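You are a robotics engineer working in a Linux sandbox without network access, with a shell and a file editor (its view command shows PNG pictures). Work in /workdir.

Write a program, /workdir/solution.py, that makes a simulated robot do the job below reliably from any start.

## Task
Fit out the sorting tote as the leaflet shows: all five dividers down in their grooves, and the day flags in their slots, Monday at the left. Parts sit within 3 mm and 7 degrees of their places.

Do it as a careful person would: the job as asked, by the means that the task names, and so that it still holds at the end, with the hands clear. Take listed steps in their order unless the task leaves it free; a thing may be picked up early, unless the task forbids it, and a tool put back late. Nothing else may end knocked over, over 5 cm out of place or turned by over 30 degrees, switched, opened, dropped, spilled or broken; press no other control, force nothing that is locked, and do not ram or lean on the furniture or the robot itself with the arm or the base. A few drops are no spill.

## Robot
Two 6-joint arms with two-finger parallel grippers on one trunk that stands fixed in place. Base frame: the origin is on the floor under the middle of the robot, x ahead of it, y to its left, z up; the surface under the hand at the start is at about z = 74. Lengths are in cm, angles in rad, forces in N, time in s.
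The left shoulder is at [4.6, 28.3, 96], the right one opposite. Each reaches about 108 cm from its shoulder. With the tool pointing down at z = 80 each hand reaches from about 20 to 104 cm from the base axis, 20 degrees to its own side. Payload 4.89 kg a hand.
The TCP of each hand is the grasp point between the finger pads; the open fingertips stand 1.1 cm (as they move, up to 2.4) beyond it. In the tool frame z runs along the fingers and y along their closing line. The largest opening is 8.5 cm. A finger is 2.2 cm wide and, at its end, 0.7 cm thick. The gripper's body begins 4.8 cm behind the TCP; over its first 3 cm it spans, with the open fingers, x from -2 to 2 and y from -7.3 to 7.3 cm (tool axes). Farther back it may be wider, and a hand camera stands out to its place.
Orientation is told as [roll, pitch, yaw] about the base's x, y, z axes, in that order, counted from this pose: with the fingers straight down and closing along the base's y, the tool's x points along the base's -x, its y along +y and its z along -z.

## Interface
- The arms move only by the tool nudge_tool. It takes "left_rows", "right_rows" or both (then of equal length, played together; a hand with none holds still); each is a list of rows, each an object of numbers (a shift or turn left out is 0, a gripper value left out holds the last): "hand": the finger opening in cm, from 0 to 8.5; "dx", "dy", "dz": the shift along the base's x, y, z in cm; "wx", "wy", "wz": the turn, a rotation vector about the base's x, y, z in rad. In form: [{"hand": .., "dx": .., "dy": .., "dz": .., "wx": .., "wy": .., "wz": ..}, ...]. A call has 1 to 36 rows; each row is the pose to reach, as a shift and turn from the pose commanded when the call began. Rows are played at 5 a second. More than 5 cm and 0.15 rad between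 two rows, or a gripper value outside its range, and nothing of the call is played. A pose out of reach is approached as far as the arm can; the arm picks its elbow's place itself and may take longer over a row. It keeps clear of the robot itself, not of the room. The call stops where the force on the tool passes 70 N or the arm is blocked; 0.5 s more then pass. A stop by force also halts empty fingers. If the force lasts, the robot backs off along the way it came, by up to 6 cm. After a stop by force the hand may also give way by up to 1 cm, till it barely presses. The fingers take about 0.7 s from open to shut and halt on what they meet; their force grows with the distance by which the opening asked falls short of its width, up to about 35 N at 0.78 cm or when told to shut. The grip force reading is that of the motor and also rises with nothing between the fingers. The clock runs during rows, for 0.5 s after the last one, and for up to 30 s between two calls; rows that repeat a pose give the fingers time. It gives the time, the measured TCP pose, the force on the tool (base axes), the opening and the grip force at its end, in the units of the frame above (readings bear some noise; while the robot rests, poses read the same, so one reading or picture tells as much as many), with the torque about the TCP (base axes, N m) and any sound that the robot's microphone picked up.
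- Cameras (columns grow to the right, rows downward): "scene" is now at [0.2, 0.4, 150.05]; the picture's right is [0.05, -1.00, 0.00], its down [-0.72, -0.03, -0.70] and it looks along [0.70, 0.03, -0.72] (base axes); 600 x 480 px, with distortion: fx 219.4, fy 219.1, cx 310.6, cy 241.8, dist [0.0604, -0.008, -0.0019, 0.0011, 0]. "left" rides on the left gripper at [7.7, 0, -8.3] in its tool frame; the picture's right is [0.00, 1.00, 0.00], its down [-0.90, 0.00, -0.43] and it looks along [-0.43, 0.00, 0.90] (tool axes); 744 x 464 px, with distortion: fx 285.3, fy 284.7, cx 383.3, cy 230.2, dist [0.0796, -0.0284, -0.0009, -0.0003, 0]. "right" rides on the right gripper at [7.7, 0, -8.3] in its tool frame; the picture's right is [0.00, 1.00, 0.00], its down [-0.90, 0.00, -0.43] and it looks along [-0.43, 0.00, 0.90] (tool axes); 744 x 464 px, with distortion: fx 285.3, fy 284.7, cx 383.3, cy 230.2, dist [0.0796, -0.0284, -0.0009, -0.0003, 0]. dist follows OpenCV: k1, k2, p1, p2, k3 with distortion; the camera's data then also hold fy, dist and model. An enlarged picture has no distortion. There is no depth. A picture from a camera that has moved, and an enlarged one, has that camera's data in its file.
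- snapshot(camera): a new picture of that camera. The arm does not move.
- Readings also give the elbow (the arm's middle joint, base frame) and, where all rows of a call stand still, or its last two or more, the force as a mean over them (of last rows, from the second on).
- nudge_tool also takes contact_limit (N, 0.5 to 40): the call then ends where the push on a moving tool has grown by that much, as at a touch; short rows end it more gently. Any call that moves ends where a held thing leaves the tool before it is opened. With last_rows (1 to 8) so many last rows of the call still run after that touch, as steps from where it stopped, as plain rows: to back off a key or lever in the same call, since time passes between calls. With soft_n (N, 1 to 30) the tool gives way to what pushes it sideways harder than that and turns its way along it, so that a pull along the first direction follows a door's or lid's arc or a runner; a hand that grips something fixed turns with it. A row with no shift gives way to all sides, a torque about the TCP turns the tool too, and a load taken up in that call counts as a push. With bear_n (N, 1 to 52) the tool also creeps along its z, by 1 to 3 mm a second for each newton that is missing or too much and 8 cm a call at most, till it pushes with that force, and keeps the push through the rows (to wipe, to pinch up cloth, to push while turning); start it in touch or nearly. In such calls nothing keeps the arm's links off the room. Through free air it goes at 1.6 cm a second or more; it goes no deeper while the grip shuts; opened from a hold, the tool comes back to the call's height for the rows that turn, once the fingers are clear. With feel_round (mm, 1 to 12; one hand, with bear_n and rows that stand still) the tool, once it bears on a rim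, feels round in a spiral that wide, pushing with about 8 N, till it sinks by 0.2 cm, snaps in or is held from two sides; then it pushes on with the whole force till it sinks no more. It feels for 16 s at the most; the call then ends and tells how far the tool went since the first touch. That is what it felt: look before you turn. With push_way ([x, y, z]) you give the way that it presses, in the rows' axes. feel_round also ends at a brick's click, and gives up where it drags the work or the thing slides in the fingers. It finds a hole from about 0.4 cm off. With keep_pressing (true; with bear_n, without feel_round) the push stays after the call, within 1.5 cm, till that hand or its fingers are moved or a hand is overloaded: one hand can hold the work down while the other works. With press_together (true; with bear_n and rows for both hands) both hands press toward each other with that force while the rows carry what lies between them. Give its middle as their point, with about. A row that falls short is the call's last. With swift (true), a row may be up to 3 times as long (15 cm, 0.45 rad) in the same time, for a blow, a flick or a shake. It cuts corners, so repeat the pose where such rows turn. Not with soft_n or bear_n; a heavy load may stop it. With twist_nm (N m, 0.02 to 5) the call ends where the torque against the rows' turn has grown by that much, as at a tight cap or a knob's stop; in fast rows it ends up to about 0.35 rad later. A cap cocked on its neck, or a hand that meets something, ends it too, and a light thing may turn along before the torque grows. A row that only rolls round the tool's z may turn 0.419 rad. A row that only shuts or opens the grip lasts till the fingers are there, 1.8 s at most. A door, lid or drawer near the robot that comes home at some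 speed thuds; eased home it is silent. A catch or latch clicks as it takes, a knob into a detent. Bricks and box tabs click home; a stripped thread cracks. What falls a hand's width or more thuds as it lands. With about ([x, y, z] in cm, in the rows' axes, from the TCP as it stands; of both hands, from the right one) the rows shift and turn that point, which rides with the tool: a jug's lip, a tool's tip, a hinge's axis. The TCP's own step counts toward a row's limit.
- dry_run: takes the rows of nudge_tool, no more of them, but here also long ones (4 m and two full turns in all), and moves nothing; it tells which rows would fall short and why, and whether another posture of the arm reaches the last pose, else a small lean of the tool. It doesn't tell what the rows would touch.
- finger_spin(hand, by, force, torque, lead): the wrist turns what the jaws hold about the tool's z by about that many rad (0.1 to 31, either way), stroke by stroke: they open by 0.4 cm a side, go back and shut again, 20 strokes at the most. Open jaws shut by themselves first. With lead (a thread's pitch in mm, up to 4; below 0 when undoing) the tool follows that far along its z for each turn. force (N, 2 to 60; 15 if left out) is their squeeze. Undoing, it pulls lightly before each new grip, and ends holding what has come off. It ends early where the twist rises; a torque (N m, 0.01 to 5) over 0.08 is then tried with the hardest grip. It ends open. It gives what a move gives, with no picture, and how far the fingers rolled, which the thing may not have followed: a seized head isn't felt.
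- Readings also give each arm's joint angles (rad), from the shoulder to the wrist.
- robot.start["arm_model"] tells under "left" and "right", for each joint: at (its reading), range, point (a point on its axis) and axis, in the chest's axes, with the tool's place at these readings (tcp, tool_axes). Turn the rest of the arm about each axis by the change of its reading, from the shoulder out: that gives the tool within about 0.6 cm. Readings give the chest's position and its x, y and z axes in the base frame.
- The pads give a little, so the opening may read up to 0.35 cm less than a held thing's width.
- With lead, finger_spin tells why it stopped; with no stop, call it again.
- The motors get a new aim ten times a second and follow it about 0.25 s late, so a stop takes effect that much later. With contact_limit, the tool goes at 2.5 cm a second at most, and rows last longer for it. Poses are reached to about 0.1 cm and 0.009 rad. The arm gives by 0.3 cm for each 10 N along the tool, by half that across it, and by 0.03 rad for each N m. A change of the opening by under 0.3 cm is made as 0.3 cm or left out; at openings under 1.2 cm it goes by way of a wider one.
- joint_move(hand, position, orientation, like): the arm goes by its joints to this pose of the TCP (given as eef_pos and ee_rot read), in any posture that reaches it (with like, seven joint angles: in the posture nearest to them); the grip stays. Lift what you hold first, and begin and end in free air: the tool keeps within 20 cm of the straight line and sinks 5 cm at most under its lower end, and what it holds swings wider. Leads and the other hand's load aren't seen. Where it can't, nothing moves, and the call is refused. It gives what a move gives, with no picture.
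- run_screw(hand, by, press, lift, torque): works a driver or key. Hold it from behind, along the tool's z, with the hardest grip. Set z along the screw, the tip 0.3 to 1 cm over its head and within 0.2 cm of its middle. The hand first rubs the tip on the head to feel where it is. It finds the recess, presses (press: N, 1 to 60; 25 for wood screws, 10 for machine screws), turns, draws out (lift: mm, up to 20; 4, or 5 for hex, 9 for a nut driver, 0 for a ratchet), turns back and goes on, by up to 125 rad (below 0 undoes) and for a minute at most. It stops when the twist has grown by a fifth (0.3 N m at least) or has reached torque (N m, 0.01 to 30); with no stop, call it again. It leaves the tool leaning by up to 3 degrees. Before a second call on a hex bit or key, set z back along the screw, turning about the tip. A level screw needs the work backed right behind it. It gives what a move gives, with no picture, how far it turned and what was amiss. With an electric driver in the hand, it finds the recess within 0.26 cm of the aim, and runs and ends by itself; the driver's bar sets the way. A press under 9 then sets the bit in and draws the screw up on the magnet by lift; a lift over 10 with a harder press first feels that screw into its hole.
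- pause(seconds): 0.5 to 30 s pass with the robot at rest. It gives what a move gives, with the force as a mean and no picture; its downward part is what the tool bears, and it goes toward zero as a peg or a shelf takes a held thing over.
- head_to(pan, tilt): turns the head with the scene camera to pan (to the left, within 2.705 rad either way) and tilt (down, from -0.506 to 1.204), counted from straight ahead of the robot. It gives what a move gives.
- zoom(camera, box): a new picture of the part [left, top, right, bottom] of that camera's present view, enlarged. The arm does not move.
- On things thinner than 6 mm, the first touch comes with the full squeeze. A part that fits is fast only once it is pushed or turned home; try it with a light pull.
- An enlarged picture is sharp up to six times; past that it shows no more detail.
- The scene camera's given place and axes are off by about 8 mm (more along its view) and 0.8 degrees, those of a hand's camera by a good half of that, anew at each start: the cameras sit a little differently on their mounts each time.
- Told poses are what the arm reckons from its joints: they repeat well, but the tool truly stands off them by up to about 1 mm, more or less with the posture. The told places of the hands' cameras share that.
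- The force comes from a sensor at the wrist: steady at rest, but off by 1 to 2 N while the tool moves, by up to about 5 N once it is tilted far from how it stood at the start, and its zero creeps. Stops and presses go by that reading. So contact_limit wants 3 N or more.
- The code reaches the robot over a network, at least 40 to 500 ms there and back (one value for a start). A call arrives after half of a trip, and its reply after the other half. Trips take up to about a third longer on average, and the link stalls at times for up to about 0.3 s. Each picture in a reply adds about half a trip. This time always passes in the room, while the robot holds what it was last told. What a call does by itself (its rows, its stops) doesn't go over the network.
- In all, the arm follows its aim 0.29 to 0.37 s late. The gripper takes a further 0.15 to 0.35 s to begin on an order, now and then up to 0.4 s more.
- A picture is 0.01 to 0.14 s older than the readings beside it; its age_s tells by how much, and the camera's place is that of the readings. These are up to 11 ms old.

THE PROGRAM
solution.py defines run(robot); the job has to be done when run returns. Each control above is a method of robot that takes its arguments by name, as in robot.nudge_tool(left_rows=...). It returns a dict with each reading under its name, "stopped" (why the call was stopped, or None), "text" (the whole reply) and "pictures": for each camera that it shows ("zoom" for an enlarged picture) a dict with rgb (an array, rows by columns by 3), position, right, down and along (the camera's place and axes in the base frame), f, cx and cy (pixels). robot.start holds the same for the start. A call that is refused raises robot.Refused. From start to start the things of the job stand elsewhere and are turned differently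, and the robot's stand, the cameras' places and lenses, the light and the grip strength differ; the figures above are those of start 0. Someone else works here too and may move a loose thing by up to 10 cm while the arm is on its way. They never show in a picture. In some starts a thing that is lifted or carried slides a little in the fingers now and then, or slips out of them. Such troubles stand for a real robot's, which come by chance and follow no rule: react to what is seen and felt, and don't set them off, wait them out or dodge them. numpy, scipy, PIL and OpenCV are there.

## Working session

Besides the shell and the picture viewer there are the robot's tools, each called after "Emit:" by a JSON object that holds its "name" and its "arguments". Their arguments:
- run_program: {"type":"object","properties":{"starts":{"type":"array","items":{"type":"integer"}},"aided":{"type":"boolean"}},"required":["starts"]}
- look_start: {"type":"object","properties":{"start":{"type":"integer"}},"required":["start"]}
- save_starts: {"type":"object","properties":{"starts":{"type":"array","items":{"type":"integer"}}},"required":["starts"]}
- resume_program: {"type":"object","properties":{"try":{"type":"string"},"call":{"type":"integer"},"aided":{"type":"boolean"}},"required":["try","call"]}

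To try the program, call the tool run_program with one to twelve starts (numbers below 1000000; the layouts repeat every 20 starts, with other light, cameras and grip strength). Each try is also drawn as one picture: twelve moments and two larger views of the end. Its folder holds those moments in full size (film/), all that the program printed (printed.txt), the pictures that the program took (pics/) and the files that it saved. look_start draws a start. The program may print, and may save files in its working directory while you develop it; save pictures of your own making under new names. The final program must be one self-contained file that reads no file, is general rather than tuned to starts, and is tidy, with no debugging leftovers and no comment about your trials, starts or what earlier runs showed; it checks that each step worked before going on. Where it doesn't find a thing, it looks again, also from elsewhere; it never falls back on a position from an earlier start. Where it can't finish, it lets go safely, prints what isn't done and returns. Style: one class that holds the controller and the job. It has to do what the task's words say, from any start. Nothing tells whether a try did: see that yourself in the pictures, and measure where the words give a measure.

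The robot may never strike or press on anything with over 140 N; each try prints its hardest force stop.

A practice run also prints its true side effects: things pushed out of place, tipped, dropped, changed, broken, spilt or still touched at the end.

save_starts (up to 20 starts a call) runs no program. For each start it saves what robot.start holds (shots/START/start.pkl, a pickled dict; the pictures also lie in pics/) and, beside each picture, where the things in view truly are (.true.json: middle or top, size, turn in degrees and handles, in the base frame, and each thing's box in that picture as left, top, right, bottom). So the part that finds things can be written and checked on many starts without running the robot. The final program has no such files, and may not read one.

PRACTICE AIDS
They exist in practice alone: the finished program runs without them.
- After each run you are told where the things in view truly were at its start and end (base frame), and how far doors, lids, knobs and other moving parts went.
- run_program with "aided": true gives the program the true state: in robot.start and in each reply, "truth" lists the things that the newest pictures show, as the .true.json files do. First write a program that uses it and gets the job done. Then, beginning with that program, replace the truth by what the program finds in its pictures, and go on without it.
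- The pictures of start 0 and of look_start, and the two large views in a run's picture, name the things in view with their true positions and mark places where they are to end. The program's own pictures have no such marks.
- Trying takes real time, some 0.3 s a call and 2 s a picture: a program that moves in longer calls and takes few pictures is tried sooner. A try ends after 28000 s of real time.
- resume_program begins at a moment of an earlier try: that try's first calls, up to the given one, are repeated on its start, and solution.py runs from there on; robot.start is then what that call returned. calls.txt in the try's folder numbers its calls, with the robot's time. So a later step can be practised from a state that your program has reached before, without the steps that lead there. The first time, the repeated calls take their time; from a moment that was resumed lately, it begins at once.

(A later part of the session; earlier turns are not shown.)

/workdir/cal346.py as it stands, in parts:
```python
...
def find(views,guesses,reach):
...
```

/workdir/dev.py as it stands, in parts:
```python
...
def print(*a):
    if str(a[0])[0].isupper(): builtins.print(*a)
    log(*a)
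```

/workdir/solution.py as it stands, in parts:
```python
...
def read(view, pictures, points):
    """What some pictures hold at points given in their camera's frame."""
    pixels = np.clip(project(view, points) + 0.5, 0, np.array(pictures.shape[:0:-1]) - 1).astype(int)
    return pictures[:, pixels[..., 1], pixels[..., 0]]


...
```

```bash
cd /workdir && cmp solution.py clean_032.py && python3 - <<'EOF'
import glob,re
code={'nudge_tool':'.','snapshot':'S','zoom':'Z','dry_run':'d'}
for d in sorted(glob.glob('runs/03[23]_start*')):
    L=[l.split() for l in open(d+'/calls.txt') if l.strip() and l.split()[0].isdigit()]
    s=''.join(code.get(l[3],'?') for l in L)
    print(d[5:],len(s),'S',s.count('S'),'Z',s.count('Z'),'d',s.count('d'),'moves',s.count('.'))
for n in ('032_start350','032_start351','032_start355','032_start358'):
    L=[l.split() for l in open(f'runs/{n}/calls.txt') if l.strip() and l.split()[0].isdigit()]
    print(n,''.join(code.get(l[3],'?') for l in L))
EOF
```

```text
032_start346 347 S 51 Z 23 d 31 moves 242
032_start350 341 S 51 Z 23 d 30 moves 237
032_start351 382 S 56 Z 31 d 33 moves 262
032_start352 341 S 51 Z 23 d 30 moves 237
032_start353 347 S 54 Z 23 d 30 moves 240
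032_start354 341 S 51 Z 23 d 30 moves 237
032_start355 366 S 58 Z 25 d 32 moves 251
032_start356 349 S 52 Z 23 d 31 moves 243
032_start357 343 S 52 Z 23 d 30 moves 238
032_start358 438 S 61 Z 38 d 38 moves 301
032_start359 344 S 51 Z 23 d 31 moves 239
033_start460 341 S 51 Z 23 d 30 moves 237
033_start461 343 S 52 Z 23 d 30 moves 238
033_start462 341 S 51 Z 23 d 30 moves 237
033_start463 402 S 68 Z 29 d 34 moves 271
033_start464 348 S 52 Z 25 d 30 moves 241
033_start465 343 S 52 Z 23 d 30 moves 238
033_start466 348 S 52 Z 25 d 30 moves 241
033_start467 372 S 58 Z 25 d 33 moves 256
033_start468 349 S 52 Z 23 d 31 moves 243
033_start469 349 S 52 Z 23 d 31 moves 243
032_start350 ..Z.S.S.S.S.S.Z.S.S.S.S.S..S.Sdd.S........SZZ........d......S.Sdd.S........SZZ........d......S.Sdd.S........SZZ........d......S.Sdd.S........SZZ........d......S.Sdd.S........SZZ........d.......S.Sdd.S........SZZ....d......S.Sdd.S........SZZ....d......S.Sdd.S........SZZ....d......S.Sdd.S........SZZ....d......S.Sdd.S........SZZ....d......SZ.
032_start351 ..Z.S.S.S.S.S.Z.S.S.S.S.S..S.S.Sdd.S........SZZ........SZZ........d......S.Sdd.S........SZZ........d......S.Sdd.S........SZZ........d......S.Sdd.S........SZZ........d......S.Sdd.S........SZZ........d.......S.Sd.dddd.S........SZZ....d.........S.Sdd.S........SZZ....d......S.Sdd.S........SZZ....SZZ....d......S.Sdd.S........SZZ....SZZ....d......S.Sdd.S........SZZ....SZZ....d......SZ.
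032_start355 ..Z.S.S.S.S.S.Z.S.S.S.S.S..S.Sdd.S........SZZ........d......S.Sdd.S........SZZ........d......S.Sdd.S........SZZ........d......S.Sdd.S........SZZ........d......S.Sdd.S......Z.S.S.S.S.Z.S.Sdd.S........SZZ........d.......S.Sdd.S........SZZ....d......S.Sdd.S........SZZ....d......S.Sdd.S........SZZ....d......S.Sdd.S........SZZ....d......S.Sdd.S........SZZ....d......SZ.
032_start358 ..Z.S.S.S.S.S.Z.S.S.S.S.S..S.Sdd.S........SZZ........d......S.Sdd.S........SZZ........d......S.Sdd.S........SZZ........d......S.Sdd.S........SZZ........d......S.Sdd.S........SZZ........d.......S.Sdd.S........SZZ....d......S.Sdd.S........SZZ....d......S.Sdd.S........SZZ....d......S.Sdd.S........Z.S.S.S.S.Z.Z.Z.Z.Z.Zddd............Z.S.S.S.S.Z.Z.Z.Z.Z.Zddddd..................SSZ.............SZZ....d.......S.Sdd.S........SZZ....d......SZ.
```

```bash
cd /workdir && cmp solution.py clean_032.py && echo "solution.py is the tested file" && python3 - <<'EOF'
import numpy as np
# true end poses as reported: tote, long, 4 shorts, 5 flags (x, y, yaw)
E={460:"70.0 -1.4 -91 69.2 -1.4 -91 69.4 7.9 -1 69.3 1.7 -1 69.1 -4.5 -1 69.0 -10.7 -1 77.5 10.8 -91 77.4 4.6 -91 77.2 -1.5 -91 77.1 -7.8 -91 77.0 -13.9 -91",
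461:"64.1 5.3 -95 63.3 5.3 -95 64.2 14.6 -5 63.6 8.4 -5 63.0 2.3 -5 62.5 -3.9 -5 72.4 16.9 -95 71.9 10.8 -95 71.3 4.6 -95 70.7 -1.6 -95 70.1 -7.7 -95",
462:"61.5 9.3 -97 60.6 9.4 -97 61.8 18.6 -7 61.0 12.5 -7 60.3 6.3 -7 59.5 0.1 -7 70.1 20.7 -97 69.4 14.5 -97 68.6 8.4 -97 67.9 2.2 -97 67.1 -3.9 -97",
463:"64.1 -1.0 -89 63.3 -1.0 -89 63.1 8.3 1 63.2 2.1 1 63.3 -4.1 1 63.4 -10.3 1 71.0 11.5 -89 71.2 5.3 -89 71.3 -0.8 -89 71.4 -7.0 -89 71.5 -13.2 -89",
464:"58.0 3.1 -84 57.2 3.1 -84 56.3 12.3 5 56.9 6.1 5 57.5 0.0 6 58.1 -6.2 6 64.0 16.1 -85 64.6 10.0 -84 65.2 3.9 -84 65.8 -2.3 -84 66.4 -8.5 -85",
465:"55.5 5.9 -88 54.7 5.8 -88 54.4 15.1 2 54.6 8.9 2 54.9 2.7 3 55.2 -3.5 3 62.2 18.6 -88 62.5 12.4 -88 62.8 6.1 -88 63.0 0.0 -88 63.3 -6.2 -88",
466:"67.6 -10.9 -98 66.8 -10.8 -98 68.2 -1.6 -9 67.3 -7.7 -9 66.4 -13.9 -8 65.5 -20.0 -8 76.6 0.3 -98 75.7 -5.9 -99 74.8 -12.0 -98 73.9 -18.2 -98 73.0 -24.2 -98",
467:"68.4 -4.1 -104 67.6 -3.9 -104 69.9 5.1 -14 68.3 -0.9 -14 66.8 -7.0 -14 65.4 -13.0 -14 78.4 6.2 -104 76.9 0.2 -104 75.4 -5.9 -104 73.9 -11.9 -104 72.5 -17.9 -104",
468:"64.1 -6.3 -92 63.3 -6.3 -92 63.6 3.1 -2 63.4 -3.2 -2 63.2 -9.4 -2 63.0 -15.6 -2 71.8 5.8 -92 71.6 -0.3 -92 71.4 -6.5 -92 71.1 -12.7 -92 70.9 -18.9 -92",
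469:"58.8 5.2 -81 58.0 5.0 -81 56.5 14.2 9 57.5 8.1 9 58.5 2.0 9 59.4 -4.1 9 64.0 18.5 -81 64.9 12.4 -81 65.9 6.3 -81 66.9 0.2 -81 67.9 -5.9 -81"}
W=np.array([(-.8,0)]+[(-.8,(1.5-k)*6.19) for k in range(4)]+[(7.2,(2-k)*6.19) for k in range(5)]); Y=np.array([0]+[90]*4+[0]*5)
for s,t in E.items():
    a=np.array(t.split(),float).reshape(-1,3); best=9
    for d in np.linspace(-.5,.5,11):   # the tote's turn is reported in whole degrees
        r=np.radians(a[0,2]+90+d); R=np.array([[np.cos(r),-np.sin(r)],[np.sin(r),np.cos(r)]])
        best=min(best,np.linalg.norm(a[1:,:2]-a[0,:2]-W@R.T,axis=1).max())
    print(s,'worst offset %.1f mm, worst turn %d deg'%(10*best,abs(a[1:,2]-a[0,2]-Y).max()))
from PIL import Image, ImageDraw
import glob,os
code={'nudge_tool':'.','snapshot':'S','zoom':'Z','dry_run':'d'}
tiles=[]
for n in ('032_start355','032_start358','033_start463','033_start467','033_start464','033_start466'):
    L=[l.split() for l in open(f'runs/{n}/calls.txt') if l.strip() and l.split()[0].isdigit()]
    s=''.join(code.get(l[3],'?') for l in L)
    if n[:3]=='033': print(n,s)
    P=[p for p in sorted(glob.glob(f'runs/{n}/pics/*.png')) if not os.path.basename(p).startswith('000')]
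    q=s.replace('.','').replace('d','')
    k=q.find('ZSSSSZ',13)
    while k>0 and len(tiles)<12:
        for j in (k+2,k+5): tiles.append((P[j],n[4:]+' '+os.path.basename(P[j])))
        k=q.find('ZSSSSZ',k+6)
o=Image.new('RGB',(4*400,3*270))
for k,(p,t) in enumerate(tiles):
    im=Image.open(p).convert('RGB').resize((400,270)); ImageDraw.Draw(im).text((4,4),t,fill=(255,255,0)); o.paste(im,(k%4*400,k//4*270))
o.save('v/m.jpg',quality=90)
EOF
```

```text
solution.py is the tested file
460 worst offset 0.8 mm, worst turn 0 deg
461 worst offset 0.7 mm, worst turn 0 deg
462 worst offset 1.1 mm, worst turn 0 deg
463 worst offset 0.8 mm, worst turn 0 deg
464 worst offset 0.9 mm, worst turn 1 deg
465 worst offset 1.5 mm, worst turn 1 deg
466 worst offset 1.5 mm, worst turn 1 deg
467 worst offset 1.2 mm, worst turn 0 deg
468 worst offset 1.1 mm, worst turn 0 deg
469 worst offset 0.8 mm, worst turn 0 deg
033_start463 ..Z.S.S.S.S.S.Z.S.S.S.S.S..S.Sdd.S........SZZ........d......S.Sdd.S......Z.S.S.S.S.Z.S.Sdd.S........SZZ....SZZ........d......S.Sdd.S........SZZ........d......S.Sdd.S........SZZ........d......S.Sdd.S......Z.S.S.S.S.Z.S.Sdd.S........SZZ........d.......S.Sdd.S........SZZ....d......S.Sdd.S........SZZ....d......S.Sdd.S........SZZ....d......S.Sdd.S........SZZ....d......S.S.S.Sdd.S........SZZ....d......SZ.
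033_start467 ..Z.S.S.S.S.S.Z.S.S.S.S.S..S.Sdd.S........SZZ........d......S.Sdd.S........SZZ........d......S.Sdd.S........SZZ........d......S.Sdd.S......Z.S.S.S.S.Z.S.Sdd.S........SZZ........d......S.Sdd.S........SZZ........d.......S.Sdd.S........SZZ....d......S.Sdd.S........SZZ....d......S.Sdd.S........SZZ....d......S.Sdd.S........SZZ....d......S.Sdd.S........SZZ....d......SZd......
033_start464 ..Z.S.S.S.S.S.Z.S.S.S.S.S..S.Sdd.S........SZZ........d......S.Sdd.S........SZZ........d......S.Sdd.S........SZZ........d......S.Sdd.S........SZZ........d......S.Sdd.S........SZZ........d.......S.Sdd.S........SZZ....d......S.Sdd.S........SZZ....d......S.Sdd.S........SZZ....d......S.Sdd.S........SZZ....d......S.Sdd.S........SZZ....SZZ....d......SZ.
033_start466 ..Z.S.S.S.S.S.Z.S.S.S.S.S..S.Sdd.S........SZZ........d......S.Sdd.S........SZZ........d......S.Sdd.S........SZZ........d......S.Sdd.S........SZZ........d......S.Sdd.S........SZZ........d.......S.Sdd.S........SZZ....d......S.Sdd.S........SZZ....d......S.Sdd.S........SZZ....d......S.Sdd.S........SZZ....SZZ....d......S.Sdd.S........SZZ....d......SZ.
```

View /workdir/v/m.jpg

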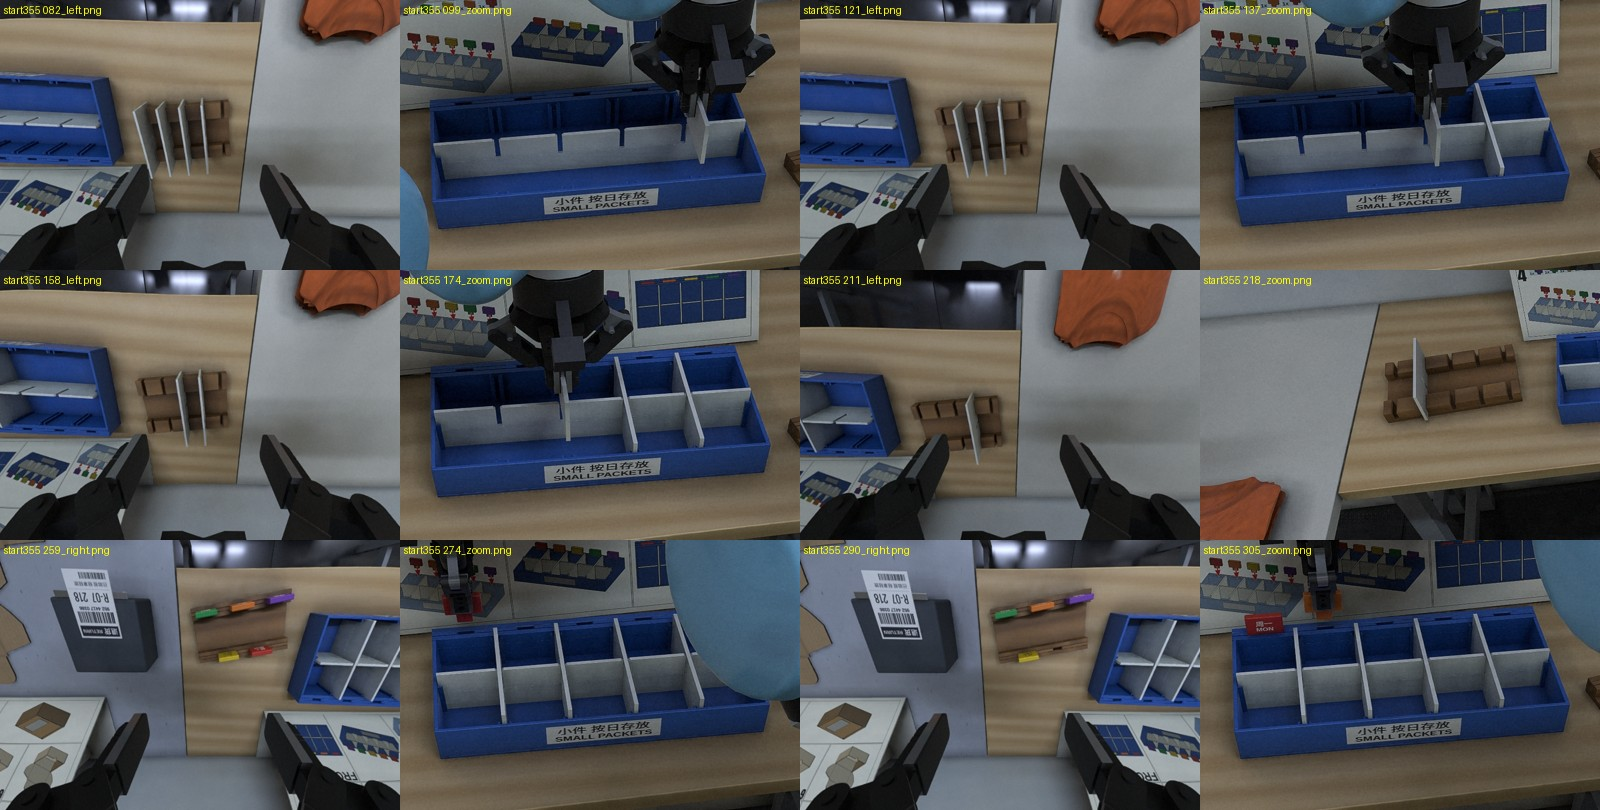

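```bash
cd /workdir && python3 - <<'EOF'
from PIL import Image, ImageDraw
import glob,os,re
code={'nudge_tool':'.','snapshot':'S','zoom':'Z','dry_run':'d'}
tiles=[]
for n in ('032_start358','033_start463','033_start467'):
    L=[l.split() for l in open(f'runs/{n}/calls.txt') if l.strip() and l.split()[0].isdigit()]
    s=''.join(code.get(l[3],'?') for l in L)
    P=[p for p in sorted(glob.glob(f'runs/{n}/pics/*.png')) if not os.path.basename(p).startswith('000')]
    for m in re.finditer(r'Z\.S\.S\.S\.S\.Z',s):
        j=len(re.findall('[SZ]',s[:m.end()]))-1
        tiles.append((P[j],n[4:]+' '+os.path.basename(P[j])))
tiles.append((sorted(glob.glob('runs/033_start467/pics/*.png'))[-1],'start467 last look'))
o=Image.new('RGB',(3*480,2*380))
for k,(p,t) in enumerate(tiles[:6]):
    im=Image.open(p).convert('RGB').resize((480,380)); ImageDraw.Draw(im).text((4,4),t,fill=(255,255,0)); o.paste(im,(k%3*480,k//3*380))
o.save('v/m.jpg',quality=90); print([t for _,t in tiles])
import ast
src=open('solution.py').read(); tree=ast.parse(src)
print('classes',[n.name for n in tree.body if isinstance(n,ast.ClassDef)])
names=[n.name for n in ast.walk(tree) if isinstance(n,ast.FunctionDef)]+[t.id for n in tree.body if isinstance(n,ast.Assign) for t in ast.walk(n.targets[0]) if isinstance(t,ast.Name)]
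print('unused',[n for n in names if len(re.findall(r'\b'+n+r'\b',src))<2])
print('prints',re.findall(r'print\(.*',src)); print('file access',re.findall(r'open\(|pickle|np\.load|imread|imwrite|truth',src))
EOF
```

```text
['start358 350_zoom.png', 'start358 388_zoom.png', 'start463 107_zoom.png', 'start463 253_zoom.png', 'start467 182_zoom.png', 'start467 last look']
classes ['ToteFitter']
unused ['run', '__init__']
prints ['print("The tote was not found.")', 'print("The robot refused a call:", refusal)', 'print("Not done: " + ", ".join(missing) if missing else "The tote is fitted out.")']
file access []
```

View /workdir/v/m.jpg

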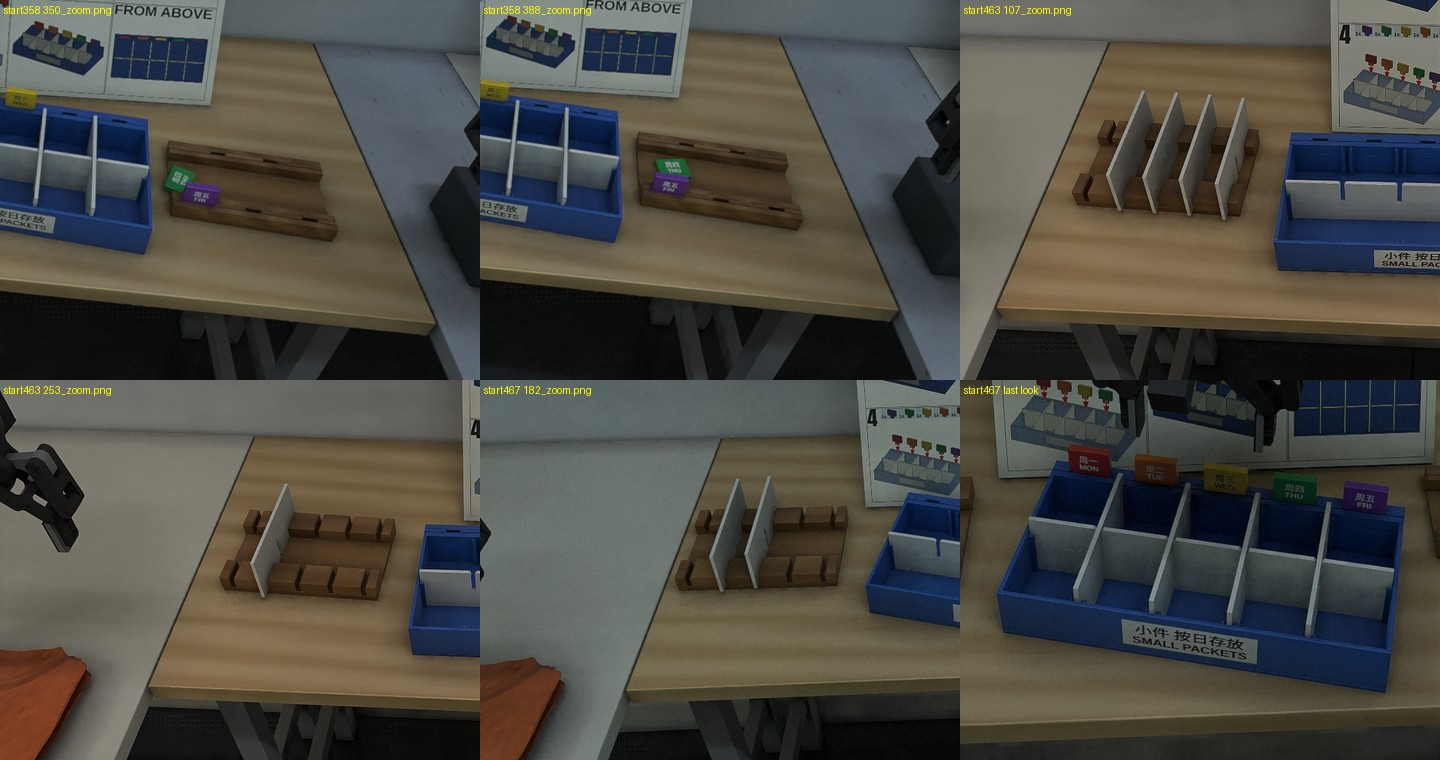

